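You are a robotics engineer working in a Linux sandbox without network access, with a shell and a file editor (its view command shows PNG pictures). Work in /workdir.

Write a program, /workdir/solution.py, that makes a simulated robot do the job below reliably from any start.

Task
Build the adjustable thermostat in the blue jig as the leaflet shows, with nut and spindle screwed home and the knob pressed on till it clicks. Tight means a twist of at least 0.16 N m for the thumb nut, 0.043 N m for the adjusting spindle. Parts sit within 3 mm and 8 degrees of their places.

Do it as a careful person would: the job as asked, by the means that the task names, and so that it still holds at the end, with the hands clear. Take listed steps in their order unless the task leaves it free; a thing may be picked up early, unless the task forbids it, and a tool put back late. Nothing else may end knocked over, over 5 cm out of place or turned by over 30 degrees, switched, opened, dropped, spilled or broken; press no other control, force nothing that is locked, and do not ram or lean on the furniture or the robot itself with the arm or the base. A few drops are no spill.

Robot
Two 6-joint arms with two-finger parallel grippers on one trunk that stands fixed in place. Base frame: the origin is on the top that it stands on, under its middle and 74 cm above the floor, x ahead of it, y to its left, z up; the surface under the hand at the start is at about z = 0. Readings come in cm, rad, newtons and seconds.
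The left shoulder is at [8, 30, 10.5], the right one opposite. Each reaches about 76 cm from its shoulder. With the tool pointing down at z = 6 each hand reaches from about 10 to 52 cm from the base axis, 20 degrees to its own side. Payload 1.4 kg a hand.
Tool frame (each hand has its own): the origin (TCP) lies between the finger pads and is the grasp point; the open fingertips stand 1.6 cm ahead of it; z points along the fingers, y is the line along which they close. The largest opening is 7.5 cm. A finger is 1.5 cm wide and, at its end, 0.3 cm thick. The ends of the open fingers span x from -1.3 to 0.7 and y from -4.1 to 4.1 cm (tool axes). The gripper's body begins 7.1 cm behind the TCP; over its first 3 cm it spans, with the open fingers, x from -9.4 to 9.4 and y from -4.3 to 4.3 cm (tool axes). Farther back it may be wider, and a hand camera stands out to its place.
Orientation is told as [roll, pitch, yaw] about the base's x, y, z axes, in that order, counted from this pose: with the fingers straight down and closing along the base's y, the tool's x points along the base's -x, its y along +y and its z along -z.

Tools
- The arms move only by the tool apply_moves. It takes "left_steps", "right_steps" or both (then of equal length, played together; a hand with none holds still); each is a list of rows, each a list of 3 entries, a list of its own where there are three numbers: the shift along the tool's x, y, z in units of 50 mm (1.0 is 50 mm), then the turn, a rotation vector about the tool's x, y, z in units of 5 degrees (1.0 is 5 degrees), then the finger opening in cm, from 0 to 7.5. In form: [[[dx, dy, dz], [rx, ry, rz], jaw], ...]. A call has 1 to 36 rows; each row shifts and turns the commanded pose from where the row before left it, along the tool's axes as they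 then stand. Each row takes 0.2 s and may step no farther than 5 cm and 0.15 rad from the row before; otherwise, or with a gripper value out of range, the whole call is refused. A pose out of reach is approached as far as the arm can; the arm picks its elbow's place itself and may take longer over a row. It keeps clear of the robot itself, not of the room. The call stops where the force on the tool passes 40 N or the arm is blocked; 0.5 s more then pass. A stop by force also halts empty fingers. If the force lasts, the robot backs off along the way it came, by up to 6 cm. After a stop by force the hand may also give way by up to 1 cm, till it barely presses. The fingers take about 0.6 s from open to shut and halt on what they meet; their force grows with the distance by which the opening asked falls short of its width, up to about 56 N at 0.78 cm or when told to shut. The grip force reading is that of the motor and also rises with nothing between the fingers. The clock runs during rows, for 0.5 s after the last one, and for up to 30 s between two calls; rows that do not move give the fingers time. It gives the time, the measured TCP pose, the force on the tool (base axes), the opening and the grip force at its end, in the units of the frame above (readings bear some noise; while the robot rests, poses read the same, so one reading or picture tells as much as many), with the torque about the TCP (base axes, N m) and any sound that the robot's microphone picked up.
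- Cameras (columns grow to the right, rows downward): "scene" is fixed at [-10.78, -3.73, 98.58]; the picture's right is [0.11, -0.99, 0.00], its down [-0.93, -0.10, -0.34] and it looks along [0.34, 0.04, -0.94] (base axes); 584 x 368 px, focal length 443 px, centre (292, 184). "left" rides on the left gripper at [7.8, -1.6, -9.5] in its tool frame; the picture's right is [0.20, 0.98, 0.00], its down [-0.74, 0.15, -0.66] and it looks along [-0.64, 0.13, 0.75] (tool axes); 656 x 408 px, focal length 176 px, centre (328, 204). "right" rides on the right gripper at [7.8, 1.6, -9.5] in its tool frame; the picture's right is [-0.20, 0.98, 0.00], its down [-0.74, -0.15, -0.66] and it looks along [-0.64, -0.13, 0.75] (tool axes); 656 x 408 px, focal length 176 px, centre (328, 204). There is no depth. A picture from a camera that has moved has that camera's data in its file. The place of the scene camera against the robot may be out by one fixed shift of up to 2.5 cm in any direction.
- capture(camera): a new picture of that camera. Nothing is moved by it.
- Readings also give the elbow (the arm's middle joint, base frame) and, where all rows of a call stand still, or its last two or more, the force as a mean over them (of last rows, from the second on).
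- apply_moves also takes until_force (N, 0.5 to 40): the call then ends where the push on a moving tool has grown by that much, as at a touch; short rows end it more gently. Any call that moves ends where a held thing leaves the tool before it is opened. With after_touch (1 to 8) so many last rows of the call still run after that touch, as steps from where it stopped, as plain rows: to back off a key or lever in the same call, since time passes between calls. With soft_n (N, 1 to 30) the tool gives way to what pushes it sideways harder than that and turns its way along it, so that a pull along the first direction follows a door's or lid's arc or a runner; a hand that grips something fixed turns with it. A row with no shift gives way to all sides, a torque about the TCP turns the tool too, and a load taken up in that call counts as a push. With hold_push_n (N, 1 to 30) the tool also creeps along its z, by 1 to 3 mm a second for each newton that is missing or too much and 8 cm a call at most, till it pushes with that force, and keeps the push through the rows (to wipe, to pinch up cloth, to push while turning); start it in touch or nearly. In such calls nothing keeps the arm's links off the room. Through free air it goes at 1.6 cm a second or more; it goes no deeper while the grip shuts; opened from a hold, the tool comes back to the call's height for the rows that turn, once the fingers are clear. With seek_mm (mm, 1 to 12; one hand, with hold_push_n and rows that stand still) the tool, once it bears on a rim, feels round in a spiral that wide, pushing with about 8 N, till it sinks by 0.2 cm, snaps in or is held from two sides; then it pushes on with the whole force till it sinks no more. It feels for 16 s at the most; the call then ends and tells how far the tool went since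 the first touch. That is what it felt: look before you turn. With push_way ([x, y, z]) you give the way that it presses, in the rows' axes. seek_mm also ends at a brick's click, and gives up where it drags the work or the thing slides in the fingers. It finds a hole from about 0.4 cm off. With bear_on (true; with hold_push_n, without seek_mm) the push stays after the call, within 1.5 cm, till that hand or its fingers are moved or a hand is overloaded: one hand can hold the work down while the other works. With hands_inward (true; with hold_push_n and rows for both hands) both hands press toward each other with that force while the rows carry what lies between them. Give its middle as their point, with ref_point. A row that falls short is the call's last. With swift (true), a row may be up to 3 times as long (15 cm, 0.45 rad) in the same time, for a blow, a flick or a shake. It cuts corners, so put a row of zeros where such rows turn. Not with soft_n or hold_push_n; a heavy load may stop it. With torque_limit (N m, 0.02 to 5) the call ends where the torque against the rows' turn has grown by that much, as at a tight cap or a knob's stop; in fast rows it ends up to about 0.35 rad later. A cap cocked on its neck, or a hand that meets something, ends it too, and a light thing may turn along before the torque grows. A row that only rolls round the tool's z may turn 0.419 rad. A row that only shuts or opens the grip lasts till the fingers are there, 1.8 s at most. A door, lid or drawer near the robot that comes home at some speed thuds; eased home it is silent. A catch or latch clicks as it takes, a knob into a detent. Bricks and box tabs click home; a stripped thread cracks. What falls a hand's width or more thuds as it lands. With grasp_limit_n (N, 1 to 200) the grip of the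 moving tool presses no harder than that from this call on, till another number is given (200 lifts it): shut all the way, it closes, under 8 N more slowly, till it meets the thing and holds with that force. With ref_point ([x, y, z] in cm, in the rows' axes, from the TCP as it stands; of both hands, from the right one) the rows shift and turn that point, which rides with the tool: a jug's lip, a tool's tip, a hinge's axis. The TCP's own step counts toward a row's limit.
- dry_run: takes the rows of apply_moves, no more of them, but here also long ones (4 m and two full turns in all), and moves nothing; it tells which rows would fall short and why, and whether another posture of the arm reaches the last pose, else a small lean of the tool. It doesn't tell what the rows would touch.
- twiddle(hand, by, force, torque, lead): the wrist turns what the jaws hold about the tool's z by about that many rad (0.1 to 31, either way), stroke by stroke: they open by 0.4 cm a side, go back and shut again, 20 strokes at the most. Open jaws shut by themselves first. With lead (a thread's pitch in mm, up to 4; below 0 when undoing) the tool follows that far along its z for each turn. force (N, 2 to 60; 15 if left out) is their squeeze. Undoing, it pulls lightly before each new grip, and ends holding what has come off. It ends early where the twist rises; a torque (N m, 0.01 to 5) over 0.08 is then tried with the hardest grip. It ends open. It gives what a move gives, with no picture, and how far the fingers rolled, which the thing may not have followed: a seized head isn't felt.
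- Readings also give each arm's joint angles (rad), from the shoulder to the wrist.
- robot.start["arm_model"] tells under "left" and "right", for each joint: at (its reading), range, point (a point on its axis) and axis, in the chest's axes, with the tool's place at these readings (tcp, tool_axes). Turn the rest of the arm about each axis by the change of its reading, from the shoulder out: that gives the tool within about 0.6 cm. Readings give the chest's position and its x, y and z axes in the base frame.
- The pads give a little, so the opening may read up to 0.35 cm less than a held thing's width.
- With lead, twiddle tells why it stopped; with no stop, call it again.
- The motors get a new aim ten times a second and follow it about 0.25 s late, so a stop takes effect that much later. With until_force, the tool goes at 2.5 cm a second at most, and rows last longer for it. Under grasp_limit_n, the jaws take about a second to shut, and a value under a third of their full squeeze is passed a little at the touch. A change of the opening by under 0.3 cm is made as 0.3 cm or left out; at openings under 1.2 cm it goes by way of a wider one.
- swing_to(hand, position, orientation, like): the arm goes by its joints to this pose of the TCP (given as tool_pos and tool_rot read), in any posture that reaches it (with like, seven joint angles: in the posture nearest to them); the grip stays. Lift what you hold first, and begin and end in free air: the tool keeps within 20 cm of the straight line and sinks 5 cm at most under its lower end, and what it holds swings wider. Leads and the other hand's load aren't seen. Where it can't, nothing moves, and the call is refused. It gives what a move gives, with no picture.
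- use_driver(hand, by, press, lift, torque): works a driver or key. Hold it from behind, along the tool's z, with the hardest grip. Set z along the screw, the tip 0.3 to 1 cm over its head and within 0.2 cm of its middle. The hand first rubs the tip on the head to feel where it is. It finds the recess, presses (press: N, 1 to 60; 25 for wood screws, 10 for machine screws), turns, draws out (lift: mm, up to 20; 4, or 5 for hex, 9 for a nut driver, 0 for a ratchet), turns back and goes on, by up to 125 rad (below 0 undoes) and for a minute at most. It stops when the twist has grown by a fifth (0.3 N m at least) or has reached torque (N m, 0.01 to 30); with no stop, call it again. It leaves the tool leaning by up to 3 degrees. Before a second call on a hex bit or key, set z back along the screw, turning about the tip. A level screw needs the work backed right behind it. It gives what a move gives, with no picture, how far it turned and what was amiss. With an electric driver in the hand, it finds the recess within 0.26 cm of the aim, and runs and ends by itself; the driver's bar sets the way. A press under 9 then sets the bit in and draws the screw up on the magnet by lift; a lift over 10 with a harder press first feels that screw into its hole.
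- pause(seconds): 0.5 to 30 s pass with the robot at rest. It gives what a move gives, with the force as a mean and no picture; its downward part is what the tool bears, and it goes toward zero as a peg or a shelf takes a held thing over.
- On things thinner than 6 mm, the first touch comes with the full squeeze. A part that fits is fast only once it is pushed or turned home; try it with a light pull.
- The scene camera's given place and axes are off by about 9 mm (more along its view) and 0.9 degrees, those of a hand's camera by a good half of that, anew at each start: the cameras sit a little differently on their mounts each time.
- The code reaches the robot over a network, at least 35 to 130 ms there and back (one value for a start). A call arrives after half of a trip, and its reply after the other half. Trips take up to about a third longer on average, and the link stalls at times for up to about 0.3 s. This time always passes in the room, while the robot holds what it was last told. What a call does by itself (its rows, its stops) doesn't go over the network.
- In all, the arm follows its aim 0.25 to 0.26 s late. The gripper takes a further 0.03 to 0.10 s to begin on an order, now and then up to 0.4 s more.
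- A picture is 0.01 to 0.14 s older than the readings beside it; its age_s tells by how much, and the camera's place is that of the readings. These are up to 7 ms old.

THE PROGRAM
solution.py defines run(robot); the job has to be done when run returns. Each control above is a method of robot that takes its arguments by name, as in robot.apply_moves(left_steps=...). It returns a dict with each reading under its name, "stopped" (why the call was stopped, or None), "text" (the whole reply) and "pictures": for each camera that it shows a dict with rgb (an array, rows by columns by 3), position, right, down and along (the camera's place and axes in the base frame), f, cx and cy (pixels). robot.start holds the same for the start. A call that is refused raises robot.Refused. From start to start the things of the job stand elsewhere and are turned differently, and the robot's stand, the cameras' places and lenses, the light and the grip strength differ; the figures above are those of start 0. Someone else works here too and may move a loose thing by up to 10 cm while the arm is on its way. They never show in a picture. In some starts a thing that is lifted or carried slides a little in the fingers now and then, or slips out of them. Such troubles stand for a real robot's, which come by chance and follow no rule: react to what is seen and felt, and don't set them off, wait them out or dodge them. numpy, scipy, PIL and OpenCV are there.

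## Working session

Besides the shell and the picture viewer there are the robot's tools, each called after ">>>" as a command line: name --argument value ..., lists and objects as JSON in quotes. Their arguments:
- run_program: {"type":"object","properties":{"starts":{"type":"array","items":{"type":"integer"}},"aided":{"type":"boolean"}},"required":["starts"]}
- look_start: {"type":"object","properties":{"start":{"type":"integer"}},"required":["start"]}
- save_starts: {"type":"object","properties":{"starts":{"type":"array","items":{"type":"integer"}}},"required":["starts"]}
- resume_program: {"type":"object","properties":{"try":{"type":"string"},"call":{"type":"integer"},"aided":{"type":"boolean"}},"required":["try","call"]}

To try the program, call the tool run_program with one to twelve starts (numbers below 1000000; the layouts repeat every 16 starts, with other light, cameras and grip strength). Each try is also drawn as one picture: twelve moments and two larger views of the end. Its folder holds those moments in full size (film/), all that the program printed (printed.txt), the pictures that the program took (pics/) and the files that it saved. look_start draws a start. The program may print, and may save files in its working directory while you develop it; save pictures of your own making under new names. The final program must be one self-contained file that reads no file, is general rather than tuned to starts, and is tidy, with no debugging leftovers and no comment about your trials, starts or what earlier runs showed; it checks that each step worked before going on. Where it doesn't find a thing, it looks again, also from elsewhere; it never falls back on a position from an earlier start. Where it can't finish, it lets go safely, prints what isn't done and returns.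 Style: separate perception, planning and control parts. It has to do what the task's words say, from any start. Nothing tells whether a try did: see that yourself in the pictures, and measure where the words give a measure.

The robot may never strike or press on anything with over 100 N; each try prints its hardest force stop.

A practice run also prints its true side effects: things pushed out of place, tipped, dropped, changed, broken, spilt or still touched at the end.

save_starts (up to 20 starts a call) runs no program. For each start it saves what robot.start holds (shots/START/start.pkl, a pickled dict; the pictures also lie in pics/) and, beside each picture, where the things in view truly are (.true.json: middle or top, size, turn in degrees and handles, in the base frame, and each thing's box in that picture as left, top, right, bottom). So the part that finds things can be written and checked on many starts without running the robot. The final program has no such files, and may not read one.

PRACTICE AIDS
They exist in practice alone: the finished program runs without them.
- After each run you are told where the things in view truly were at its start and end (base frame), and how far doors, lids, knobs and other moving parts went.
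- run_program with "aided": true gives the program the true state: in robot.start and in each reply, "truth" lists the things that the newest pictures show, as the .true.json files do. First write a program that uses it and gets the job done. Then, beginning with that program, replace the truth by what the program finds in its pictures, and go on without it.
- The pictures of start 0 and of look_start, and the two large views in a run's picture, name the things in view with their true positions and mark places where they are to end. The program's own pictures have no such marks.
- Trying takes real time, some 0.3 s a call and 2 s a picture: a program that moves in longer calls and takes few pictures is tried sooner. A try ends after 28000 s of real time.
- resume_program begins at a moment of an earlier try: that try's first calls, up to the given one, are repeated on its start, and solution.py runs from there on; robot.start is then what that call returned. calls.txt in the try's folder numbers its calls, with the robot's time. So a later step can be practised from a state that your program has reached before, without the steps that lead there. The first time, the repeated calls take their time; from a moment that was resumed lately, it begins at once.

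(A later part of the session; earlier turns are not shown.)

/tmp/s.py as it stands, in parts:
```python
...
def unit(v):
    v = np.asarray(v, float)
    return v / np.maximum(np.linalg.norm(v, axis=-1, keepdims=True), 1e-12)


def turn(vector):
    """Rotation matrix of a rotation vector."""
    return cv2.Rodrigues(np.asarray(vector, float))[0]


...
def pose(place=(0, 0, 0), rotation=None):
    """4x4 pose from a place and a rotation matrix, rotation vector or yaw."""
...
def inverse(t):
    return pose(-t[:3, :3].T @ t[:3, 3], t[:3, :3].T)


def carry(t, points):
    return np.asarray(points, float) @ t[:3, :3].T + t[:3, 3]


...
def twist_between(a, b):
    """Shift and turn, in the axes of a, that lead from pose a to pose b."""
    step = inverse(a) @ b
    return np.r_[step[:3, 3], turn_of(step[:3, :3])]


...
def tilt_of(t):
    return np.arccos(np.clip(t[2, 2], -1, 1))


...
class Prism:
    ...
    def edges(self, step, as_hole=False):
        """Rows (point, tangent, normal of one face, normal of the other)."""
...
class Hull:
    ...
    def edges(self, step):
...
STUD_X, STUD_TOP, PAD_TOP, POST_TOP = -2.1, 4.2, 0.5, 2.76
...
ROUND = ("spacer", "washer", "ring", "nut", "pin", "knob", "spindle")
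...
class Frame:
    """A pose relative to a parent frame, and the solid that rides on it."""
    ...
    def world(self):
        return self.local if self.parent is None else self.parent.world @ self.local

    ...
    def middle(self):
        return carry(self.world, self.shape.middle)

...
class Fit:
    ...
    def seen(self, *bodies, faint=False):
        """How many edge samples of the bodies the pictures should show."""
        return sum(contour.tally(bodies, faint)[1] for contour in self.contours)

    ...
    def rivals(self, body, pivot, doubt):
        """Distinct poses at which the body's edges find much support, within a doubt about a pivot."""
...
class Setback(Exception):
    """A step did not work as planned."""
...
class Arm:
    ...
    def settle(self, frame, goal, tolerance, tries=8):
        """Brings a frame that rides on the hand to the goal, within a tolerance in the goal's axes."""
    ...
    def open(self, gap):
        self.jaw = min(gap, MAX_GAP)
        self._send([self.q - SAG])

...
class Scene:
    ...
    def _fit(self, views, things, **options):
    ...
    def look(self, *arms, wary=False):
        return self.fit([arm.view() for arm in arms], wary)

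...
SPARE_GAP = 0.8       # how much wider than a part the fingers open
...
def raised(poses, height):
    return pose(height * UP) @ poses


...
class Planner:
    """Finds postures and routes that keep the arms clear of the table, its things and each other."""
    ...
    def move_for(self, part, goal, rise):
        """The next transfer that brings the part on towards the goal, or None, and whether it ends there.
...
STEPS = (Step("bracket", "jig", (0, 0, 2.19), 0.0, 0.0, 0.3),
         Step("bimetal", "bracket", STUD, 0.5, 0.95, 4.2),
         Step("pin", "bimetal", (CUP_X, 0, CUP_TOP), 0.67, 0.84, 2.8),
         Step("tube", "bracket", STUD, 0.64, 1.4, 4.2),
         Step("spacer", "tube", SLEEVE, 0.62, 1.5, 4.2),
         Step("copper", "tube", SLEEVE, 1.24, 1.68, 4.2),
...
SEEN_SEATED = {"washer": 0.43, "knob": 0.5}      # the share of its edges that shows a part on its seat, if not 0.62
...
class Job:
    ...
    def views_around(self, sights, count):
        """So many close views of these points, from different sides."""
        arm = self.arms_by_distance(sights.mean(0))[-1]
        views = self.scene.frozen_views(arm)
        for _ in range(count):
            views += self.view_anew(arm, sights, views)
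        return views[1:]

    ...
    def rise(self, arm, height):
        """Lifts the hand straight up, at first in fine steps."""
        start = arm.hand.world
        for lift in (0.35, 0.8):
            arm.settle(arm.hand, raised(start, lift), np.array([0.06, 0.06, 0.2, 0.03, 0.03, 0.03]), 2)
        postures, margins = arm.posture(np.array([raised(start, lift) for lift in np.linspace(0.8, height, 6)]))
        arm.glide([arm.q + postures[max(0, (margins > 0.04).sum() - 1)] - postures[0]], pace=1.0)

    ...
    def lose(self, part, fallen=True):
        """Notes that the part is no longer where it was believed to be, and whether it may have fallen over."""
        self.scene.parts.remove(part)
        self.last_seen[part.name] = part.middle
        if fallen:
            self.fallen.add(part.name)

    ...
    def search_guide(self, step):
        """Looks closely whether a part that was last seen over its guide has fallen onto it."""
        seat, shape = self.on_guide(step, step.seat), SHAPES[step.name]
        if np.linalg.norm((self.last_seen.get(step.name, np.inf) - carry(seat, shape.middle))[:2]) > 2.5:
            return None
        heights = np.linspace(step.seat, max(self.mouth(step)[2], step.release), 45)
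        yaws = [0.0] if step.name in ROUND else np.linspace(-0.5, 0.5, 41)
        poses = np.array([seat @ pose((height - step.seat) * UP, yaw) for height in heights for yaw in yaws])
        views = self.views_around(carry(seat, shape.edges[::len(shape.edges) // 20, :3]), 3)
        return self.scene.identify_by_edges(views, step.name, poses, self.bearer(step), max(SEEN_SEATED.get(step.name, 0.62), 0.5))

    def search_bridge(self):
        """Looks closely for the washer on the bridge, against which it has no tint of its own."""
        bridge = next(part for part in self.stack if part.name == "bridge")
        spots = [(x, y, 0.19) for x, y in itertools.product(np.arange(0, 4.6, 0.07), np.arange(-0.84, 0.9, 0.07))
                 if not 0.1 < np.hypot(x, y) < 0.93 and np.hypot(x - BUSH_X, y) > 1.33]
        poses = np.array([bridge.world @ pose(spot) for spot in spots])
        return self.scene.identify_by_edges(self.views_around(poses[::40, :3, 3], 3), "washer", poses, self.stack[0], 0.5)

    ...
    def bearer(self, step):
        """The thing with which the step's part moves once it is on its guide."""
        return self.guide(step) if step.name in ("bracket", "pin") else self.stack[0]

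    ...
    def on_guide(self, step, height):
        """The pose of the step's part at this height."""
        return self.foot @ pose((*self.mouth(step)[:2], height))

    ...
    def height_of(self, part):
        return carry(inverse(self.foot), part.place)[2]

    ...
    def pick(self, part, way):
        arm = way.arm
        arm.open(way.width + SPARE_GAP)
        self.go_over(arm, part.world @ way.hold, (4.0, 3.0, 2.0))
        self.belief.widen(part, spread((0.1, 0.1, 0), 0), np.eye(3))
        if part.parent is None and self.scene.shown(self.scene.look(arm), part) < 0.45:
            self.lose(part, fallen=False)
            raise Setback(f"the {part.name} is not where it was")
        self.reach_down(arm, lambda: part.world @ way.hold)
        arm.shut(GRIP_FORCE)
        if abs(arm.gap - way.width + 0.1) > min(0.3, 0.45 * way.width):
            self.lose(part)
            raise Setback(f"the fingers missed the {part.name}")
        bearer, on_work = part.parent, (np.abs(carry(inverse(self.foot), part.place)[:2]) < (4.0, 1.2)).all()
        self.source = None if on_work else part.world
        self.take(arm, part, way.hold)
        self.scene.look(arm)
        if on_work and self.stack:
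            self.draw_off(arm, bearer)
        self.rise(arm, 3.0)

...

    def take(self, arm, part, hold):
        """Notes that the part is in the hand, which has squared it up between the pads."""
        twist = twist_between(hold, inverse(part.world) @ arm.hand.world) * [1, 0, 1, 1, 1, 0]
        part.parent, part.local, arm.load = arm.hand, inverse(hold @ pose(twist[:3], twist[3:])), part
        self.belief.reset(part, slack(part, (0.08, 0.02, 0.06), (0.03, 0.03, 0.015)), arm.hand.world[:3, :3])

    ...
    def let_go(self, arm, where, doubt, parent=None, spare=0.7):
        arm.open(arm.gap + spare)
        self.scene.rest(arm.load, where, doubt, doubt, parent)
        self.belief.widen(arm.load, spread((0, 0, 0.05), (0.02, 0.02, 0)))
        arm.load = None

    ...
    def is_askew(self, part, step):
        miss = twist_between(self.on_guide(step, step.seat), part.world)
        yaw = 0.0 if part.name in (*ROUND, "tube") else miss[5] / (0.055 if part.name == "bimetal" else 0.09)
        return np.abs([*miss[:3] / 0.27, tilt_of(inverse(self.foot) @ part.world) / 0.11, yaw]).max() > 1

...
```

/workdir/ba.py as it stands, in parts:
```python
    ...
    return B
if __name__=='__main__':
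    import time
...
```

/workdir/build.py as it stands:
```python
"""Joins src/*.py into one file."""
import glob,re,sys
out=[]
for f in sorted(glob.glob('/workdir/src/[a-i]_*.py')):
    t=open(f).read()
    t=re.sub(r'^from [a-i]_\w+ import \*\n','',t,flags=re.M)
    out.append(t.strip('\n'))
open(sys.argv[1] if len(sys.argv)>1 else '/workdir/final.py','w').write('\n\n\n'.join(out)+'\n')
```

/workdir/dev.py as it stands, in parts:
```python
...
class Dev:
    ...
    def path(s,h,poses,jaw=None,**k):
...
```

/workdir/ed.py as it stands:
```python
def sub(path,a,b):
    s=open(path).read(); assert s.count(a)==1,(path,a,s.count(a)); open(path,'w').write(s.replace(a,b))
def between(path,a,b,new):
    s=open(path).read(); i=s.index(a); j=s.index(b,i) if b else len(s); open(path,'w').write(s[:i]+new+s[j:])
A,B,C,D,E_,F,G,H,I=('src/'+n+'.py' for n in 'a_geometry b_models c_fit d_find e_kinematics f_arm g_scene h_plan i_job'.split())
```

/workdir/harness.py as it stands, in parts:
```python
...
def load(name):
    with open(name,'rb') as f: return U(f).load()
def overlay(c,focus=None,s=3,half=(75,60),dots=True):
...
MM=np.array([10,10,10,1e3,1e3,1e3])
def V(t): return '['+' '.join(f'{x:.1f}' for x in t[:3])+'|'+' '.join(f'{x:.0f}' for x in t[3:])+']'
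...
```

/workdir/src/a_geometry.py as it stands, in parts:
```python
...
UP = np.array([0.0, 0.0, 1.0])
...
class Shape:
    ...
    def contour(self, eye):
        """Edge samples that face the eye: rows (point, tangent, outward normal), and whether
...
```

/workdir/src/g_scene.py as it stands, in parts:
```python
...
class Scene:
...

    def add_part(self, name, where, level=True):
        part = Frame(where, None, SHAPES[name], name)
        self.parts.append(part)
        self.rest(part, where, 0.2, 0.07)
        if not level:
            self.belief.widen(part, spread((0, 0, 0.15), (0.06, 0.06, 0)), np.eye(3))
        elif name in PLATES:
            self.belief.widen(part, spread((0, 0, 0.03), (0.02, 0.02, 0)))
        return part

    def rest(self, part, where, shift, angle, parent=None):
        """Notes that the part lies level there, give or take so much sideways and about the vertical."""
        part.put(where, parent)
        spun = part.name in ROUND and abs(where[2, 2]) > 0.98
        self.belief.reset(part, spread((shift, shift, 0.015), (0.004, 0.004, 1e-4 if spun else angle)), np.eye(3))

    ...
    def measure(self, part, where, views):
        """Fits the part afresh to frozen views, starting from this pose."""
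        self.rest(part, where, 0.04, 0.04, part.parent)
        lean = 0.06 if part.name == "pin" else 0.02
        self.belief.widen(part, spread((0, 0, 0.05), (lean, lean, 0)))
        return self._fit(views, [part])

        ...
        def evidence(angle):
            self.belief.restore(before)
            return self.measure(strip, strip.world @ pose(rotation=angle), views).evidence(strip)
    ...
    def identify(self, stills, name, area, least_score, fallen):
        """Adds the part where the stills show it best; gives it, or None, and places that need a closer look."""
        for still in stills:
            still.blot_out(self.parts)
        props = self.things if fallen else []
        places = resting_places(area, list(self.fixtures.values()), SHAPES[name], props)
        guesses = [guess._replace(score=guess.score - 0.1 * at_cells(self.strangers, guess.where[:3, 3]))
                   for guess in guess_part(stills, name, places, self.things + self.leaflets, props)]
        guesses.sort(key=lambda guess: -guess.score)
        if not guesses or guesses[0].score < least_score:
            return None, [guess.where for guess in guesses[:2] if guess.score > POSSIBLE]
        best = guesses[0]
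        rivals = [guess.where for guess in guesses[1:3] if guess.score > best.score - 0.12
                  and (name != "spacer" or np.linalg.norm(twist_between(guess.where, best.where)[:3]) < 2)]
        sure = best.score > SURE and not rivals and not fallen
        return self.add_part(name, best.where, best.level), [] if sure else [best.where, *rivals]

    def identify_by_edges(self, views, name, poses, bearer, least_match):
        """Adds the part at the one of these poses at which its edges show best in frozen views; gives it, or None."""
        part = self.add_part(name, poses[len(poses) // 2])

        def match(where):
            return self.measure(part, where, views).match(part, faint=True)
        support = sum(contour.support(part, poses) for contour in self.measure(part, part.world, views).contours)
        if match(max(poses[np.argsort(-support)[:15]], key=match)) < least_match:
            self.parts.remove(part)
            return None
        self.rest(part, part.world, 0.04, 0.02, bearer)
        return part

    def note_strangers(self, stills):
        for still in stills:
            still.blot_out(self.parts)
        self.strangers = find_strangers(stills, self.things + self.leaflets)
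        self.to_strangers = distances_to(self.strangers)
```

```bash
cd /workdir && ls runs/050_*/dbg/*edges.pkl | wc -l; sed -n 50,101p src/b_models.py; sed -n 1,150p src/h_plan.py
```

```text
29
                           [square(-4.4, 3.6, 0.475, 0.6, BOARD_TOP), disc(*SPINDLE_HOLE, 0.345, 0.6, BOARD_TOP),
                            disc(0, -1.1, 0.26, 0.9, BOARD_TOP)]),
                     *(piece for place in BOARD_PEGS[:3] for piece in peg(*place, 0.845, 0.565)),
                     *peg(*BOARD_PEGS[3], 0.5, 0.23), *peg(*BOARD_PEGS[4], 0.7, 0.25), *screws(5.6, 7.22, BOARD_TOP)]),
    ("rack", 0.15, [block(-4.4, 4.4, -8.8, 8.8, 0, RACK_FLOOR, "green"), *screws(3.6, 0, RACK_FLOOR),
                    *(block(x - 0.2, x + 0.2, -8.6, 8.6, RACK_FLOOR, RAIL_TOP - 0.02, "green") for x in (-1.5, 1.5))]),
    ("bracket", 0.08, [block(-3.7, 3.7, -1.1, 1.1, 0, 0.29, "steel"), block(-3.2, 0.58, -1.0, 1.0, 0.29, PAD_TOP, "steel"),
                       square(STUD_X, 0, 0.245, PAD_TOP, 2.9, "steel"), disc(STUD_X, 0, 0.25, 2.9, 4.02, "steel"),
                       disc(STUD_X, 0, 0.25, 4.02, STUD_TOP - 0.03, "steel", top=0.15),
                       block(2.96, 3.65, -0.6, 0.6, 0.29, POST_TOP, "steel"), disc(3.3, 0, 0.2, POST_TOP, 3.29, "steel"),
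                       disc(3.3, 0, 0.2, 3.29, 3.44, "steel", top=0.11)]),
    ("bimetal", 0.08, blade("zinc", 0.3, (4.6, 0.65, 0.55))
     + [disc(CUP_X, 0, 0.4, PLATE, CUP_TOP, "zinc", [disc(CUP_X, 0, 0.28, 0.2, CUP_TOP)])]),
    ("copper", 0.08, blade("copper", 0.473, (3.5, 0.455, 0.352), 0.325) + [disc(3.1, 0, 0.2, PLATE, 0.39, "steel")]),
    ("brass", 0.08, blade("brass", 0.473, (4.4, 0.455, 0.26), 0.405) + [disc(3.1, 0, 0.2, -0.27, 0, "steel")]),
    ("bridge", 0.08, [block(-1.0, 6.0, -0.9, 0.9, 0, 0.19, "steel",
                            [square(0, 0, 0.3, 0, 0.19), disc(5.4, 0, 0.25, 0, 0.19), disc(BUSH_X, 0, 0.33, 0, 0.19)]),
                      disc(BUSH_X, 0, 0.65, 0.19, BUSH_TOP, "brass", [disc(BUSH_X, 0, 0.41, 0.19, BUSH_TOP)])]),
    ("spacer", 0.08, annulus("white", 1.105, 0.665, SPACER)),
    ("washer", 0.06, annulus("steel", 0.705, 0.32, 0.17)),
    ("ring", 0.08, annulus("red", 1.21, 0.39, 0.42)),
    ("nut", 0.08, [disc(0, 0, 0.6, 0, 0.3, "brass", [disc(0, 0, 0.3, 0, 0.3)]),
                   disc(0, 0, 1.19, 0.3, 1.19, "brass", [disc(0, 0, 0.3, 0.3, 1.19)])]),
    ("pin", 0.05, [disc(0, 0, 0.198, 0, 1.27, "white")]),
    ("tube", 0.06, [square(0, 0, 0.425, 0, 2.08, "white", [square(0, 0, 0.286, 0, 2.08)])]),
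    ("knob", 0.08, [disc(0, 0, 1.28, 0, 1.4, "black", [disc(0, 0, 0.39, 0, 1.4)]),
                    disc(0, 0, 1.28, 1.4, 1.7, "table", top=1.06)]),      # its top shines like the table
    ("spindle", 0.08, [disc(0, 0, 0.28, 0, 1.0, "steel"), disc(0, 0, 0.5, 1.0, 2.0, "steel"),
                       disc(0, 0, 0.9, 2.0, 3.0, "steel"), disc(0, 0, 0.3, 3.0, 4.5, "steel"),
                       disc(0, 0, 0.3, 4.5, 4.68, "steel", top=0.15)]),
    ("palm", 2.0, [block(-9.6, 1.0, -6.3, 6.3, -7.6, -6.1, "hand"), block(-9.4, 0.4, -4.7, 4.7, -10.2, -7.6, "hand"),
                   disc(-4.5, 0, 3.3, -20.0, -10.2, "hand")]),
    ("stalk", 1.5, [block(6.9, 9.9, -3.0, 3.0, -12.0, -8.8, "hand"), block(-1.0, 6.9, -2.0, 2.0, -16.0, -10.5, "hand")]),
    ("leaflet", 3.0, [Hull([(x, y, z) for x in (-21.5, 21.5) for y, z in ((0, 0), (13.0, 27.0), (20.0, 0))],
                           [(0, 1, 2), (3, 4, 5), (0, 1, 4, 3), (1, 2, 5, 4), (2, 0, 3, 5)], "white")]),
    ("link", 3.0, [disc(0, 0, 4.2, -3.0, 30.0, "hand")]),
    ("foot", 3.0, [block(-5.0, 6.0, -5.5, 5.5, 0, 14.0, "hand")]),
    ("trunk", 3.0, [disc(0, 0, 5.0, 0, 4.5, "hand"), disc(0, 0, 4.0, 4.5, 60.0, "hand")]),
)}
FINGERS = (finger(1), finger(-1))
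ROUND = ("spacer", "washer", "ring", "nut", "pin", "knob", "spindle")
BLADES = ("bimetal", "copper", "brass")
PLATES = (*BLADES, "bridge")
REVERSIBLE = ("spacer", "washer", "ring", "pin", "tube")
ATTITUDES = {"upright": (0, 0, 0), "lying": (0, np.pi / 2, 0), "flipped": (np.pi, 0, 0),
             "left": (-np.pi / 2, 0, 0), "right": (np.pi / 2, 0, 0)}
# The round mark (x and radius) that tells one face of a part from the other.
MARKS = {"nut": (0, 0.6), "knob": (0, 0.39), "copper": (3.1, 0.2), "brass": (3.1, 0.2), "bimetal": (CUP_X, 0.4),
         "bridge": (BUSH_X, 0.65)}
# How else a part may lie after a fall.
TUMBLES = {"bracket": ["left", "right"], "nut": ["flipped", "lying"], "knob": ["flipped", "lying"], "pin": ["lying"],
           "tube": ["lying"], **{name: ["flipped"] for name in PLATES}}
from g_scene import *
# =============================================================================
# Planning: grips, viewpoints and routes
# =============================================================================

# The pads meet a part at (x, z), with the fingertips reaching past that by the bite.  The hand has one of the
# yaws about the part's axis, any lean about the line between its pads, and the skew about its own axis.
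Contact = collections.namedtuple("Contact", "x z bite width yaws skew", defaults=[0.0])
Grip = collections.namedtuple("Grip", "flaw hand width")
Transfer = collections.namedtuple("Transfer", "merit arm hold width goal")

ONE, ALONG, ACROSS = (0.0,), (0.0, np.pi), (np.pi / 2, -np.pi / 2)
QUARTERS = ALONG + ACROSS
CONTACTS = {
    "bracket": [(STUD_X, 2.3, 0.8, 0.49, QUARTERS), (3.3, 2.1, 0.7, 1.2, ALONG), (3.3, 2.1, 0.7, 0.69, ACROSS)],
    "bimetal": [(x, 0.06, 0.38, 1.8, ALONG) for x in (-0.35, 0.3, -0.75, 0.8, -1.0, -1.2)],
    "copper": [(x, 0.06, 0.36, 1.8, ALONG) for x in (-0.5, 0.0, 0.3, 0.6)],
    "brass": [(x, 0.06, 0.36, 1.8, ALONG) for x in (0.15, 0.4, 0.65)],
    "bridge": [(x, 0.1, 0.55, 1.8, ALONG) for x in (2.2, 2.5, 2.8, 3.1, 3.4)],
    "tube": [(0, 1.55, 0.5, 0.85, ONE)], "pin": [(0, 1.0, 0.33, 0.4, ONE)],
    "spacer": [(0, 0.42, 0.33, 2.21, ONE)], "ring": [(0, 0.25, 0.25, 2.42, ONE)],
    "washer": [(0, 0.09, 0.15, 1.41, ONE)], "nut": [(0, 0.9, 0.45, 2.4, ONE)],
    "knob": [(0, 0.9, 0.6, 2.56, ONE)], "spindle": [(0, 2.5, 0.42, 1.8, ONE)],
}
# Poorer holds, for a part that lies where there is no room for the others.
SPARE_CONTACTS = {
    "bimetal": [(x, 0.06, 0.38, 1.38 - 0.054 * x, ALONG) for x in (1.9, 2.2, 2.5)],
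    "copper": [(-2.3, 0.06, 0.4, 0.65, ALONG)], "brass": [(-2.3, 0.06, 0.4, 0.81, ALONG)],
}
# Holds that only serve to shift a part or to turn it over.
ROUGH_CONTACTS = {
    "bimetal": [(CUP_X, 0.06, 0.38, 1.16, ALONG)], "copper": [(3.0, 0.06, 0.36, 0.74, ALONG)],
    "brass": [(3.6, 0.06, 0.36, 0.61, ALONG), (3.1, -0.25, 0.1, 0.4, ALONG)],
    "bridge": [(x, 0.1, 0.4, 1.8, ALONG) for x in (-0.6, 1.0, 4.5, 5.6)],
    "spindle": [(0, 2.5, 0.42, 2.0, ONE, skew) for skew in (0.45, -0.45)],
}
CUP_CONTACTS = {"bimetal": [(CUP_X + 0.1, 0.55, 0.3, 1.3, (np.pi,)), (CUP_X - 0.1, 0.55, 0.3, 1.3, (2.6, 2.9, -2.9, -2.6))]}
# The holds that serve each purpose, and how much poorer they are.
HOLDS = {"fit": [(CONTACTS, 0.0), (SPARE_CONTACTS, 0.8)],
         "shift": [(CONTACTS, 0.0), (SPARE_CONTACTS, 0.8), (ROUGH_CONTACTS, 0.8)],
         "straighten": [(CUP_CONTACTS, 0.0)]}
SHALLOW_BITES = ((0.25, 0.4), (0.12, 0.8))      # and how much poorer they are
PAD_PLACE = {"nut": 0.0, "spindle": 0.0, "knob": 0.0, "pin": 0.4, "tube": 0.25}      # along the tool's x
LEANS = np.radians(np.arange(-180, 180, 5))
PARKED = np.array([0.0, -0.5, 2.2, 0.05, np.pi / 2, 0.0])
RIGHTING_TILTS = (0.0, 0.15, 0.35, 0.7, 1.15, 1.3, 1.65, 1.85)      # at which a part is let go to topple the rest of the way
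PAD_HEEL = -0.74      # along the tool's x, a pad reaches past the finger's outline and may land on a rail
SPARE_GAP = 0.8       # how much wider than a part the fingers open
LEVERS = np.array([45, 45, 35, 25, 20, 12])      # how far the hand goes for each rad of each joint, at the most
ROUTE_MARGIN = 1.5
ARM_MARGIN = 2.5      # how much more room the arms leave each other
STRANGER_HEIGHT = 9.5       # how tall things are taken to be that do not belong to the kit


def raised(poses, height):
    return pose(height * UP) @ poses


def spins_of(name):
    """The turns about its axis that leave a part as it was."""
    count = 24 if name in ROUND else 4 if name == "tube" else 1
    return np.array([pose(rotation=angle) for angle in np.arange(count) * 2 * np.pi / count])


def finger_room(points, gap):
    """How near points in the tool frame come to the fingers."""
    return min(shape.distance(points - [0, side * gap / 2, 0], 1.0).min(initial=1.0)
               for shape, side in zip(FINGERS, (1, -1)))


def in_sight(solids, eye, points):
    """Which of the points none of the solids hides from the eye."""
    return first_hits(solids, eye, unit(points - eye))[0] > np.linalg.norm(points - eye, axis=1) - 0.12


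def clearances(gaps, points):
    """What is left of the gaps at points of a hand, which needs more room the farther from its tips."""
    return gaps - 0.06 * (TIP - points[:, 2])


def levelling(where):
    """How a part stands to the table, whatever its place and yaw: the row of its pose that gives heights."""
    return tuple(np.round(where[2], 2))


def hand_on(name, contact, rotation, bite, slope):
    """The hand's pose in the part's frame; a hand whose x slopes up or down holds with its pads' low corner."""
    corner = TIP_FAR + 0.25 if slope > 0 else TIP_NEAR - 0.32
    on_pad = np.interp(abs(slope) * (name != "spindle"), (0.05, 0.25), (PAD_PLACE.get(name, 0.12), corner))
    return pose((contact.x, 0, contact.z), rotation) @ pose((-on_pad, 0, bite - TIP))


@functools.cache
def grips_between(name, start, goal, purpose):
    """Grips that keep the hand off the table with the part at both levellings, best first."""
    rows, options, grips = np.swapaxes([start, goal] @ spins_of(name), 0, 1), [], []
    for table, flaw in HOLDS[purpose]:
        for contact in (Contact(*entry) for entry in table.get(name, [])):
            for yaw, lean in itertools.product(contact.yaws, LEANS):
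                rotation = turn(yaw * UP) @ turn((0, lean, 0)) @ TOOL_DOWN @ turn(contact.skew * UP)
                steepest = rows[[0, 1], (rows[..., :3] @ rotation[:, 2]).argmin(1)]
                tilt = np.arccos(np.clip(-steepest[:, :3] @ rotation[:, 2], -1, 1)).max()
                options.append((tilt, flaw, contact, rotation, steepest))
    least = min(option[0] for option in options)
    for tilt, flaw, contact, rotation, steepest in options:
        bites = [(contact.bite, 0.0)] + [entry for entry in SHALLOW_BITES if entry[0] < contact.bite - 0.1]
        for bite, poorer in bites * int(tilt < min(least + 0.54, 1.4)):
            hand = hand_on(name, contact, rotation, bite, steepest[0, :3] @ rotation[:, 0])
            points = hand_points(round(contact.width + SPARE_GAP, 1))
            heights = steepest[:, :3] @ carry(hand, points).T + steepest[:, 3:]
            if clearances(heights, points).min() > -0.11:
                if finger_room(carry(inverse(hand), SHAPES[name].edges[:, :3]), contact.width + 0.1) > 0:
                    grips.append(Grip(0.8 * (tilt - least) + flaw + poorer, hand, contact.width))
    return sorted(grips, key=lambda grip: grip.flaw)


@functools.cache
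def releases_for(name):
    """Tilted poses on and just over the table, and the tilt that the part surely topples to from each."""
    shape, releases = SHAPES[name], []
    axes = [(0, 1, 0)] if name in (*ROUND, "tube") else [(0, 1, 0), (0, -1, 0), (1, 0, 0), (-1, 0, 0)]
    for tilt, axis in itertools.product(RIGHTING_TILTS, np.array(axes)):
        end = pose(rotation=(tilt + 0.1) * axis)
        for _ in range(4):
            end = draped(shape, end, [])
        releases += [(raised(grounded(shape, pose(rotation=tilt * axis)), drop), tilt_of(end)) for drop in (0.0, 0.5, 1.0)]
    return releases


class Planner:
    """Finds postures and routes that keep the arms clear of the table, its things and each other."""

    def __init__(self, scene):
        self.scene, self.random = scene, np.random.default_rng(1)
        self.whim = 0.0      # how far chance sways the choice of a grip, so that one that failed is not kept to
        self.stances = {}

    # ---- room ----

    def _gaps(self, points, things, within):
        """Each point's distance from the table and the things, up to a limit."""
        flat = points.reshape(-1, 3)
        beside, above = at_cells(self.scene.to_strangers, flat), flat[:, 2] - STRANGER_HEIGHT
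        gaps = np.minimum(np.minimum(flat[:, 2], within), np.hypot(beside, np.maximum(above, 0)) - 0.5)
        tree = cKDTree(flat, balanced_tree=False, compact_nodes=False)
        for thing in things:
            near = tree.query_ball_point(thing.middle, thing.shape.radius + within)
            if near:
                gaps[near] = np.minimum(gaps[near], thing.shape.distance(carry(inverse(thing.world), flat[near]), within))
        return gaps.reshape(points.shape[:-1])
```

```bash
cd /workdir && cat > t_edges.py <<'EOF'
import sys; sys.path.insert(0,'/workdir')
from harness import *
def ibe(self, views, name, starts, doubt):
    part = self.add_part(name, starts[0])
    def fitted(where):
        return self.measure(part, where, views)
    for _ in range(2):
        likely = [where for start in starts for where in (start, *fitted(start).rivals(part, start, doubt))]
        starts = sorted(likely, key=lambda where: -fitted(where).match(part,faint=True))[:3]
    fit=fitted(starts[0]); return part,fit
def one(f):
    scene,views,name,poses,r=load(f)
    if r: scene.parts.remove(r)
    k=0 if name in ROUND else 20
    seat=poses[k]; span=poses[-1][2,3]-seat[2,3]
    grid=np.arange(-3,4)*0.25
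    leans=[(a,b,0) for a,b in itertools.product(grid,grid) if np.hypot(a*(2.4 if name in PLATES else 1),b)<0.8]
    starts=[seat]+[seat@pose(span/2*UP,lean) for lean in leans]
    t=time.time(); part,fit=ibe(scene,views,name,starts,np.array([.1,.1,span/2,.12,.12,0.0 if name in ROUND else .25]))
    im=np.hstack([overlay(c,part.middle,3,(60,45)) for c in fit.contours]); 
    cv2.imwrite('/tmp/e_'+f.split('start')[1].replace('/dbg/','_')[:-4]+'.png',im)
    return f"{f.split('start')[1][:11]} {name} {time.time()-t:.0f}s {fit.match(part,faint=True):.2f}/{fit.seen(part,faint=True)} {V(twist_between(seat,part.world)*MM)} tilt {np.degrees(tilt_of(part.world)):.0f} z {part.middle[2]:.1f}"
if __name__=='__main__':
    import multiprocessing as mp
    for l in mp.Pool(2).imap(one,sys.argv[1:]): print(l,flush=True)
EOF
./py t_edges.py runs/050_*/dbg/*edges.pkl
```

```text
74/dbg/0046 bimetal 14s 0.92/26 [-8.4 -0.5 -5.8|-8 146 7] tilt 9 z 1.9
74/dbg/0058 bimetal 13s 0.98/43 [-7.2 3.3 -7.1|379 130 25] tilt 23 z 1.8
74/dbg/0093 bimetal 14s 0.84/773 [0.1 0.6 25.6|-49 578 -109] tilt 33 z 4.2
74/dbg/0120 bimetal 14s 0.86/807 [0.1 0.5 25.7|-51 580 -105] tilt 33 z 4.2
77/dbg/0039 bracket 52s 0.75/2088 [-0.4 -0.3 -0.0|1 -5 2] tilt 0 z 4.0
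77/dbg/0055 bimetal 17s 0.86/1048 [0.1 0.1 0.1|16 -8 -19] tilt 1 z 2.8
77/dbg/0082 pin 14s 0.91/107 [-0.4 0.5 -0.3|48 25 -24] tilt 3 z 3.2
77/dbg/0101 tube 28s 0.83/529 [-0.1 0.3 0.3|8 2 70] tilt 0 z 3.6
77/dbg/0120 spacer 22s 0.88/483 [-0.4 0.3 0.5|5 7 -16] tilt 0 z 2.9
77/dbg/0138 copper 19s 0.91/1080 [0.6 0.0 12.6|21 546 -18] tilt 31 z 4.4
77/dbg/0150 copper 17s 0.81/901 [0.5 -0.1 12.7|5 546 -13] tilt 31 z 4.4
77/dbg/0177 copper 20s 0.90/848 [0.5 0.1 12.6|14 548 -14] tilt 31 z 4.4
77/dbg/0206 copper 19s 0.86/1107 [0.5 0.1 12.6|17 544 -19] tilt 31 z 4.4
80/dbg/0034 bracket 50s 0.84/2261 [-0.1 0.1 -0.2|-4 -1 -8] tilt 0 z 4.0
80/dbg/0051 bimetal 17s 0.89/104 [-2.3 0.8 -3.1|93 220 7] tilt 14 z 2.0
80/dbg/0061 bimetal 14s 0.80/131 [-7.2 -0.7 -4.9|-24 154 -5] tilt 9 z 2.0
80/dbg/0088 bimetal 15s 0.57/250 [10.2 4.4 -4.6|193 -8 29] tilt 11 z 2.3
80/dbg/0115 bimetal 14s 0.99/86 [-7.3 1.4 -4.7|109 153 -32] tilt 11 z 2.0
87/dbg/0043 bracket 54s 0.84/2171 [-0.4 0.6 -0.2|-1 -3 1] tilt 0 z 4.0
87/dbg/0077 pin 14s 0.89/128 [-0.1 -0.1 -0.3|14 26 16] tilt 2 z 3.2
87/dbg/0113 spacer 19s 0.85/493 [-0.2 0.3 17.3|473 -339 -21] tilt 34 z 4.5
87/dbg/0124 spacer 20s 0.79/517 [-0.3 0.3 17.3|489 -319 -91] tilt 34 z 4.5
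87/dbg/0153 spacer 20s 0.88/444 [-0.2 0.4 17.3|474 -349 21] tilt 34 z 4.5
87/dbg/0179 spacer 21s 0.83/502 [-0.2 0.3 17.3|490 -319 -75] tilt 34 z 4.5
87/dbg/0220 spacer 19s 0.81/489 [-0.1 0.1 6.5|-2 -1 0] tilt 0 z 3.5
87/dbg/0260 copper 20s 0.85/1104 [0.1 0.0 12.0|545 9 22] tilt 31 z 4.5
87/dbg/0271 copper 21s 0.84/1027 [0.1 -0.1 12.1|662 7 19] tilt 38 z 4.5
87/dbg/0302 copper 21s 0.82/1009 [0.3 -0.3 11.8|663 3 21] tilt 38 z 4.5
87/dbg/0330 copper 19s 0.90/946 [0.1 -0.1 12.2|671 9 18] tilt 38 z 4.5
```

```bash
cd /workdir && cat > e_tmp.py <<'EOF'
from ed import *
between(G,'''    def identify_by_edges(self''','''    def note_strangers(self''','''    def _keep_if_shown(self, part, where, views, least_match):
        """Gives the part if its edges show near this pose; if not, it is taken off the list."""
        fit = self.measure(part, where, views)
        if fit.match(part, faint=True) > least_match and fit.seen(part, faint=True) > 50:
            self.rest(part, part.world, 0.04, 0.02, part.parent)
            return part
        self.parts.remove(part)
        return None

    def find_lying(self, views, name, poses, bearer):
        """Adds the part at the one of these poses at which its edges show best in frozen views; gives it, or None."""
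        part = self.add_part(name, poses[len(poses) // 2], bearer)
        support = sum(contour.support(part, poses) for contour in self.measure(part, part.world, views).contours)
        best = max(poses[np.argsort(-support)[:15]], key=lambda where: self.measure(part, where, views).match(part, faint=True))
        return self._keep_if_shown(part, best, views, 0.5)

    def find_hanging(self, views, name, seat, span, bearer, least_match):
        """The same for a part that lies on its seat or hangs cocked up to so far over it."""
        part, steps = self.add_part(name, seat, bearer), np.arange(-3, 4) * 0.25
        doubt = np.array([0.1, 0.1, span / 2, 0.12, 0.12, 0.25 * (name not in ROUND)])
        likely = [seat] + [seat @ pose(span / 2 * UP, (a, b, 0)) for a in steps for b in steps if np.hypot(a, b) < 0.8]
        for _ in range(2):
            likely += [where for start in likely for where in self.measure(part, start, views).rivals(part, start, doubt)
                       if where[2, 3] > seat[2, 3] - 0.15]
            likely = sorted(likely, key=lambda where: -self.measure(part, where, views).evidence(part))[:3]
        return self._keep_if_shown(part, likely[0], views, least_match)

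''')
sub(G,'''    def add_part(self, name, where, level=True):
        part = Frame(where, None, SHAPES[name], name)
        self.parts.append(part)
        self.rest(part, where, 0.2, 0.07)
''','''    def add_part(self, name, where, bearer=None, level=True):
        part = Frame(where, None, SHAPES[name], name)
        self.parts.append(part)
        self.rest(part, where, 0.2, 0.07, bearer)
''')
sub(G,'self.add_part(name, best.where, best.level)','self.add_part(name, best.where, level=best.level)')
EOF
echo; sed -n '/^def pose/,/^def inverse/p;/^def turn_of/,/^def carry/p' src/a_geometry.py | head -70; grep -n "^def " src/a_geometry.py
```

```text
def turn_of(matrix):
    """Rotation vector of a rotation matrix."""
    return Rotation.from_matrix(matrix).as_rotvec()


def pose(place=(0, 0, 0), rotation=None):
def pose(place=(0, 0, 0), rotation=None):
    """4x4 pose from a place and a rotation matrix, rotation vector or yaw."""
    """4x4 pose from a place and a rotation matrix, rotation vector or yaw."""
    result = np.eye(4)
    result = np.eye(4)
    result[:3, 3] = place
    result[:3, 3] = place
    if rotation is not None:
    if rotation is not None:
        rotation = np.asarray(rotation, float)
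        rotation = np.asarray(rotation, float)
        if rotation.ndim == 0:
        if rotation.ndim == 0:
            rotation = rotation * UP
            rotation = rotation * UP
        result[:3, :3] = rotation if rotation.ndim == 2 else turn(rotation)
        result[:3, :3] = rotation if rotation.ndim == 2 else turn(rotation)
    return result
    return result




def inverse(t):
def inverse(t):
    return pose(-t[:3, :3].T @ t[:3, 3], t[:3, :3].T)


def carry(t, points):
28:def unit(v):
33:def turn(vector):
38:def turn_of(matrix):
43:def pose(place=(0, 0, 0), rotation=None):
55:def inverse(t):
59:def carry(t, points):
63:def carry_all(poses, points):
67:def twist_between(a, b):
73:def twist_rates(t):
80:def yaw_of(t):
84:def tilt_of(t):
88:def wrap(angle, period=2 * np.pi):
201:def block(x0, x1, y0, y1, low, high, paint=None, holes=()):
205:def square(x, y, half, low, high, paint=None, holes=()):
209:def disc(x, y, radius, low, high, paint=None, holes=(), top=None):
213:def taper(x0, x1, half0, half1, low, high, paint=None):
217:def ray_span(planes, eye, rays):
```

```bash
cd /workdir && cat > e_tmp.py <<'EOF'
from ed import *
between(G,'''    def identify_by_edges(self''','''    def note_strangers(self''','''    def _keep_if_shown(self, part, where, views, bearer, least_match):
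        """Gives the part if its edges show near this pose; if not, it is taken off the list."""
        fit = self.measure(part, where, views)
        if fit.match(part, faint=True) < least_match or fit.seen(part, faint=True) < 50:
            self.parts.remove(part)
            return None
        self.rest(part, part.world, 0.04, 0.02, bearer)
        return part

    def find_lying(self, views, name, poses, bearer):
        """Adds the part at the one of these poses at which its edges show best in frozen views; gives it, or None."""
        part = self.add_part(name, poses[len(poses) // 2])
        support = sum(contour.support(part, poses) for contour in self.measure(part, part.world, views).contours)
        best = max(poses[np.argsort(-support)[:15]], key=lambda where: self.measure(part, where, views).match(part, faint=True))
        return self._keep_if_shown(part, best, views, bearer, 0.5)

    def find_hanging(self, views, name, seat, span, bearer, least_match):
        """The same for a part that lies on its seat or hangs cocked up to so far over it."""
        part, leans = self.add_part(name, seat), np.arange(-2, 3) * 0.3
        doubt = np.array([0.1, 0.1, span / 2, 0.13, 0.13, 0.25 * (name not in ROUND)])
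        likely = [seat] + [seat @ pose(span / 2 * UP, (a, b, 0)) for a in leans for b in leans]
        for _ in range(2):
            likely += [where for start in likely for where in self.measure(part, start, views).rivals(part, start, doubt)
                       if where[2, 3] > seat[2, 3] - 0.15]
            likely = sorted(likely, key=lambda where: -self.measure(part, where, views).evidence(part))[:3]
        return self._keep_if_shown(part, likely[0], views, bearer, least_match)

''')
between(I,'''        heights = np.linspace(step.seat, max(''','''    def search_bridge(self''','''        views = self.views_around(carry(seat, shape.edges[::len(shape.edges) // 20, :3]), 3)
        span, enough = max(step.clear - step.seat - 0.5, 0.5), 0.58 if step.name in SEEN_SEATED else 0.68
        return self.scene.find_hanging(views, step.name, seat, span, self.bearer(step), enough)

''')
sub(I,'self.scene.identify_by_edges(self.views_around(poses[::40, :3, 3], 3), "washer", poses, self.stack[0], 0.5)','self.scene.find_lying(self.views_around(poses[::40, :3, 3], 3), "washer", poses, self.stack[0])')
between(I,'''        bearer, on_work = part.parent''','''    def take(self''','''        on_work = (np.abs(carry(inverse(self.foot), part.place)[:2]) < (4.0, 1.2)).all()
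        self.source = None if on_work else part.world
        self.take(arm, part, way.hold)
        self.scene.look(arm)
        if on_work and self.stack:
            self.draw_off(arm, threaded)
        self.rise(arm, 3.0)

    def draw_off(self, arm, threaded):
        """Lifts the load off the thermostat little by little, a threaded one level; stops if the rest comes along."""
        part, start, shown = arm.load, arm.load.world, self.scene.look(arm).match(*self.stack, faint=True)
        place, axis, tilt = start[:3, 3], unit(np.cross(start[:3, 2], UP)), threaded * tilt_of(start)
        path = [pose(place, turn(angle * axis) @ start[:3, :3]) for angle in np.linspace(0, tilt, int(tilt / 0.07) + 2)]
        path += [raised(path[-1], lift) for lift in np.arange(0.4, max(STUD_TOP - self.height_of(part), 0.5) + 0.6, 0.5)]
        tolerance = np.array([0.05, 0.05, 0.1, 0.03, 0.03, 0.03])
        for where in path[1:]:
            arm.settle(part, where, tolerance, 4)
            if self.scene.look(arm).match(*self.stack, faint=True) < 0.75 * shown:
                arm.settle(part, pose(place, where[:3, :3]), tolerance)
                self.let_go(arm, part.world, 0.1)
                self.lose(part)
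                raise Setback(f"the {part.name} does not come off by itself")

''')
sub(I,'''        arm = way.arm
        arm.open(way.width + SPARE_GAP)''','''        arm, threaded = way.arm, part.parent is not None
        arm.open(way.width + SPARE_GAP)''')
sub(I,'if part.parent is None and self.scene.shown(','if not threaded and self.scene.shown(')
EOF
./py e_tmp.py; python3 build.py /tmp/s.py && python3 lint.py /tmp/s.py | sed -n '1,3p;$p'; sed -n 28,31p src/a_geometry.py
cat > t_edges.py <<'EOF'
import sys; sys.path.insert(0,'/workdir')
from harness import *
def mkjob(scene):
    job=Job.__new__(Job); job.scene=scene; job.stack=[p for p in scene.parts if p.parent is not None]; job.stack.sort(key=lambda p:[s.name for s in STEPS].index(p.name)); job.planner=Planner(scene); job.rig=scene.rig
    return job
Planner._is_allowed=staticmethod(lambda a,h:True)
def one(f):
    d=load(f); scene,views=d[:2]; edges='edges' in f
    if edges and d[4]: scene.parts.remove(d[4])
    job=mkjob(scene)
    if len(job.stack)>=15: return ''
    step=STEPS[len(job.stack)]; seat=job.on_guide(step,step.seat); t=time.time()
    part=scene.find_hanging(views[-3:],step.name,seat,max(step.clear-step.seat-.5,.5),job.bearer(step),0)
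    if not part: return f"{f.split('start')[1][:11]} {step.name} hidden"
    fit=scene._fit(views[-3:],[part],only=[part])
    out=f"{f.split('start')[1][:11]} {step.name} {time.time()-t:.0f}s {fit.match(part,faint=True):.2f}/{fit.seen(part,faint=True)} {V(twist_between(seat,part.world)*MM)}"
    if edges and job.is_askew(part,step) and fit.match(part,faint=True)>.68:
        t=time.time(); way,direct=job.planner.move_for(part,job.on_guide(step, step.release), max(step.clear, STUD_TOP) + 1.0 - step.release)
        out+=f' {time.time()-t:.0f}s '+('NOWAY' if not way else f'{direct} {way.merit:.1f} {way.arm.side} {(part.world@way.hold)[:3,2]}')
    return out
if __name__=='__main__':
    import multiprocessing as mp
    for l in mp.Pool(2).imap(one,sys.argv[1:]): print(l,flush=True)
EOF
./py t_edges.py runs/050_start74/dbg/00{46,58}edges.pkl runs/050_start77/dbg/0{082,101,138}edges.pkl runs/050_start80/dbg/0{051,061,088,115}edges.pkl runs/050_start87/dbg/0{077,113,260,271}edges.pkl
```

```text
once: ['run']
undefined: ['reason', 'refusal', 'setback']
long lines 0 130
no such member: ['COARSE', 'INNER', 'JOINTS', 'SIDES', '__dict__']
def unit(v):
    v = np.asarray(v, float)
    return v / np.maximum(np.linalg.norm(v, axis=-1, keepdims=True), 1e-12)

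74/dbg/0046 bimetal 25s 0.90/990 [-0.2 0.6 25.9|-53 579 -109] 5s True 0.9 right [-0.01  0.55 -0.83]
74/dbg/0058 bimetal 24s 0.92/981 [-0.3 0.7 26.0|-48 581 -109] 5s True 0.9 right [-0.01  0.55 -0.83]
77/dbg/0082 pin 10s 0.90/109 [-0.1 0.8 -0.2|68 -10 2]
77/dbg/0101 tube 19s 0.81/531 [-0.1 0.3 0.4|9 1 68]
77/dbg/0138 copper 25s 0.90/1073 [0.6 -0.0 12.6|14 544 -18] 4s True 0.9 left [ 0.02  0.28 -0.96]
80/dbg/0051 bimetal 25s 0.50/663 [0.2 -9.8 -1.2|-865 17 26]
80/dbg/0061 bimetal 24s 0.37/548 [-5.2 -4.4 2.9|-278 384 16]
80/dbg/0088 bimetal 29s 0.40/809 [13.0 0.6 49.3|-41 202 -393]
80/dbg/0115 bimetal 22s 0.44/377 [-6.1 -3.9 -2.1|-272 170 146]
87/dbg/0077 pin 12s 0.86/128 [0.4 -0.1 -0.3|9 -23 -2]
87/dbg/0113 spacer 16s 0.86/490 [-0.3 0.4 17.3|463 -359 62] 2s True 1.4 left [ 0.28 -0.16 -0.95]
87/dbg/0260 spacer 13s 0.55/300 [-2.1 -5.2 2.3|-898 -35 27]
87/dbg/0271 spacer 15s 0.58/464 [0.1 0.5 -1.1|-11 -1 -1]
```

```bash
cd /workdir && ls -d runs/04[2-5]* | tr '\n' ' '; F=""; for r in runs/044_start5[0-9] runs/044_start6* runs/045_start66 runs/045_start72; do [ -f $r/log.txt ] || continue; F="$F $(grep -B0 -n "EXAMINE \(bimetal\|bridge\|ring\)\|  look" $r/log.txt | awk '/  look/{match($0,/look[0-9]+/); n=substr($0,RSTART+4,RLENGTH-4)} /EXAMINE/{printf "'$r'/dbg/%04dexam.pkl ", n}')"; done; echo $F | wc -w; timeout 500 ./py t_edges.py $(echo $F | cut -d' ' -f1-20) 2>&1 | cut -c1-60
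```

```text
runs/042_start62 runs/042_start64 runs/042_start69 runs/042_start71 runs/043_start69 runs/043_start71 runs/044_start47 runs/044_start51 runs/044_start57 runs/044_start64 runs/044_start69 runs/044_start71 runs/045_start51 runs/045_start52 runs/045_start66 runs/045_start69 10
51/dbg/0051 pin hidden
51/dbg/0212 washer 8s 0.63/148 [-3.8 -1.9 10.0|-6 -438 10]
57/dbg/0053 pin hidden
57/dbg/0205 washer 6s 0.61/162 [-1.9 3.9 14.1|-40 -393 56]
64/dbg/0050 pin hidden
64/dbg/0186 washer 4s 0.56/78 [0.9 3.2 -0.3|-94 547 167]
69/dbg/0051 pin hidden
69/dbg/0192 washer 5s 0.55/101 [-1.2 3.6 1.9|-427 204 36]
66/dbg/0049 pin hidden
66/dbg/0190 washer 5s 0.58/105 [-1.0 3.0 5.4|-717 -108 -84]
```

```bash
cd /workdir && grep IDENT runs/050_start80/log.txt | awk '$1>"[1000"' | grep bimetal | tail -12 | cut -c1-170; ls runs/050_start80/fallen* | head -30 | tr '\n' ' '; WH='(320,260)' N=6 RMAX=30 ./py strip.py /tmp/a.png runs/050_start80 31 11.2 1.4 1000 1110 1 25
```

```text
[155 140s] IDENT bimetal 20 4.3s ['1.38', '1.02', '0.87'] 0 [25.8  32.48  1.41] -95/0 T[25.4, 30.6, 1.8] -95/0 z[1.4, 2.1]
[1060 482s] IDENT bimetal 6 27.3s ['0.32', '0.31', '0.28'] 0 None
[1203 648s] IDENT bimetal 22 27.2s ['0.62', '0.52', '0.31'] 1 None
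[1210 685s] IDENT bimetal 23 22.6s ['0.35', '0.31', '0.27'] 0 None
[1356 850s] IDENT bimetal 22 19.8s ['0.60', '0.58', '0.44'] 1 None
[1365 883s] IDENT bimetal 23 19.5s ['0.58', '0.51', '0.40'] 0 None
[1439 973s] IDENT bimetal 9 24.2s ['0.11', '0.10', '0.09'] 0 None
runs/050_start80/fallen_1060_bimetal.pkl runs/050_start80/fallen_1203_bimetal.pkl runs/050_start80/fallen_1210_bimetal.pkl runs/050_start80/fallen_1356_bimetal.pkl runs/050_start80/fallen_1365_bimetal.pkl runs/050_start80/fallen_1439_bimetal.pkl 20 [1011, 1012, 1016, 1017, 1018, 1019, 1023, 1024, 1026, 1027, 1047, 1055, 1059, 1064, 1072, 1084, 1089, 1098, 1106, 1107]
```

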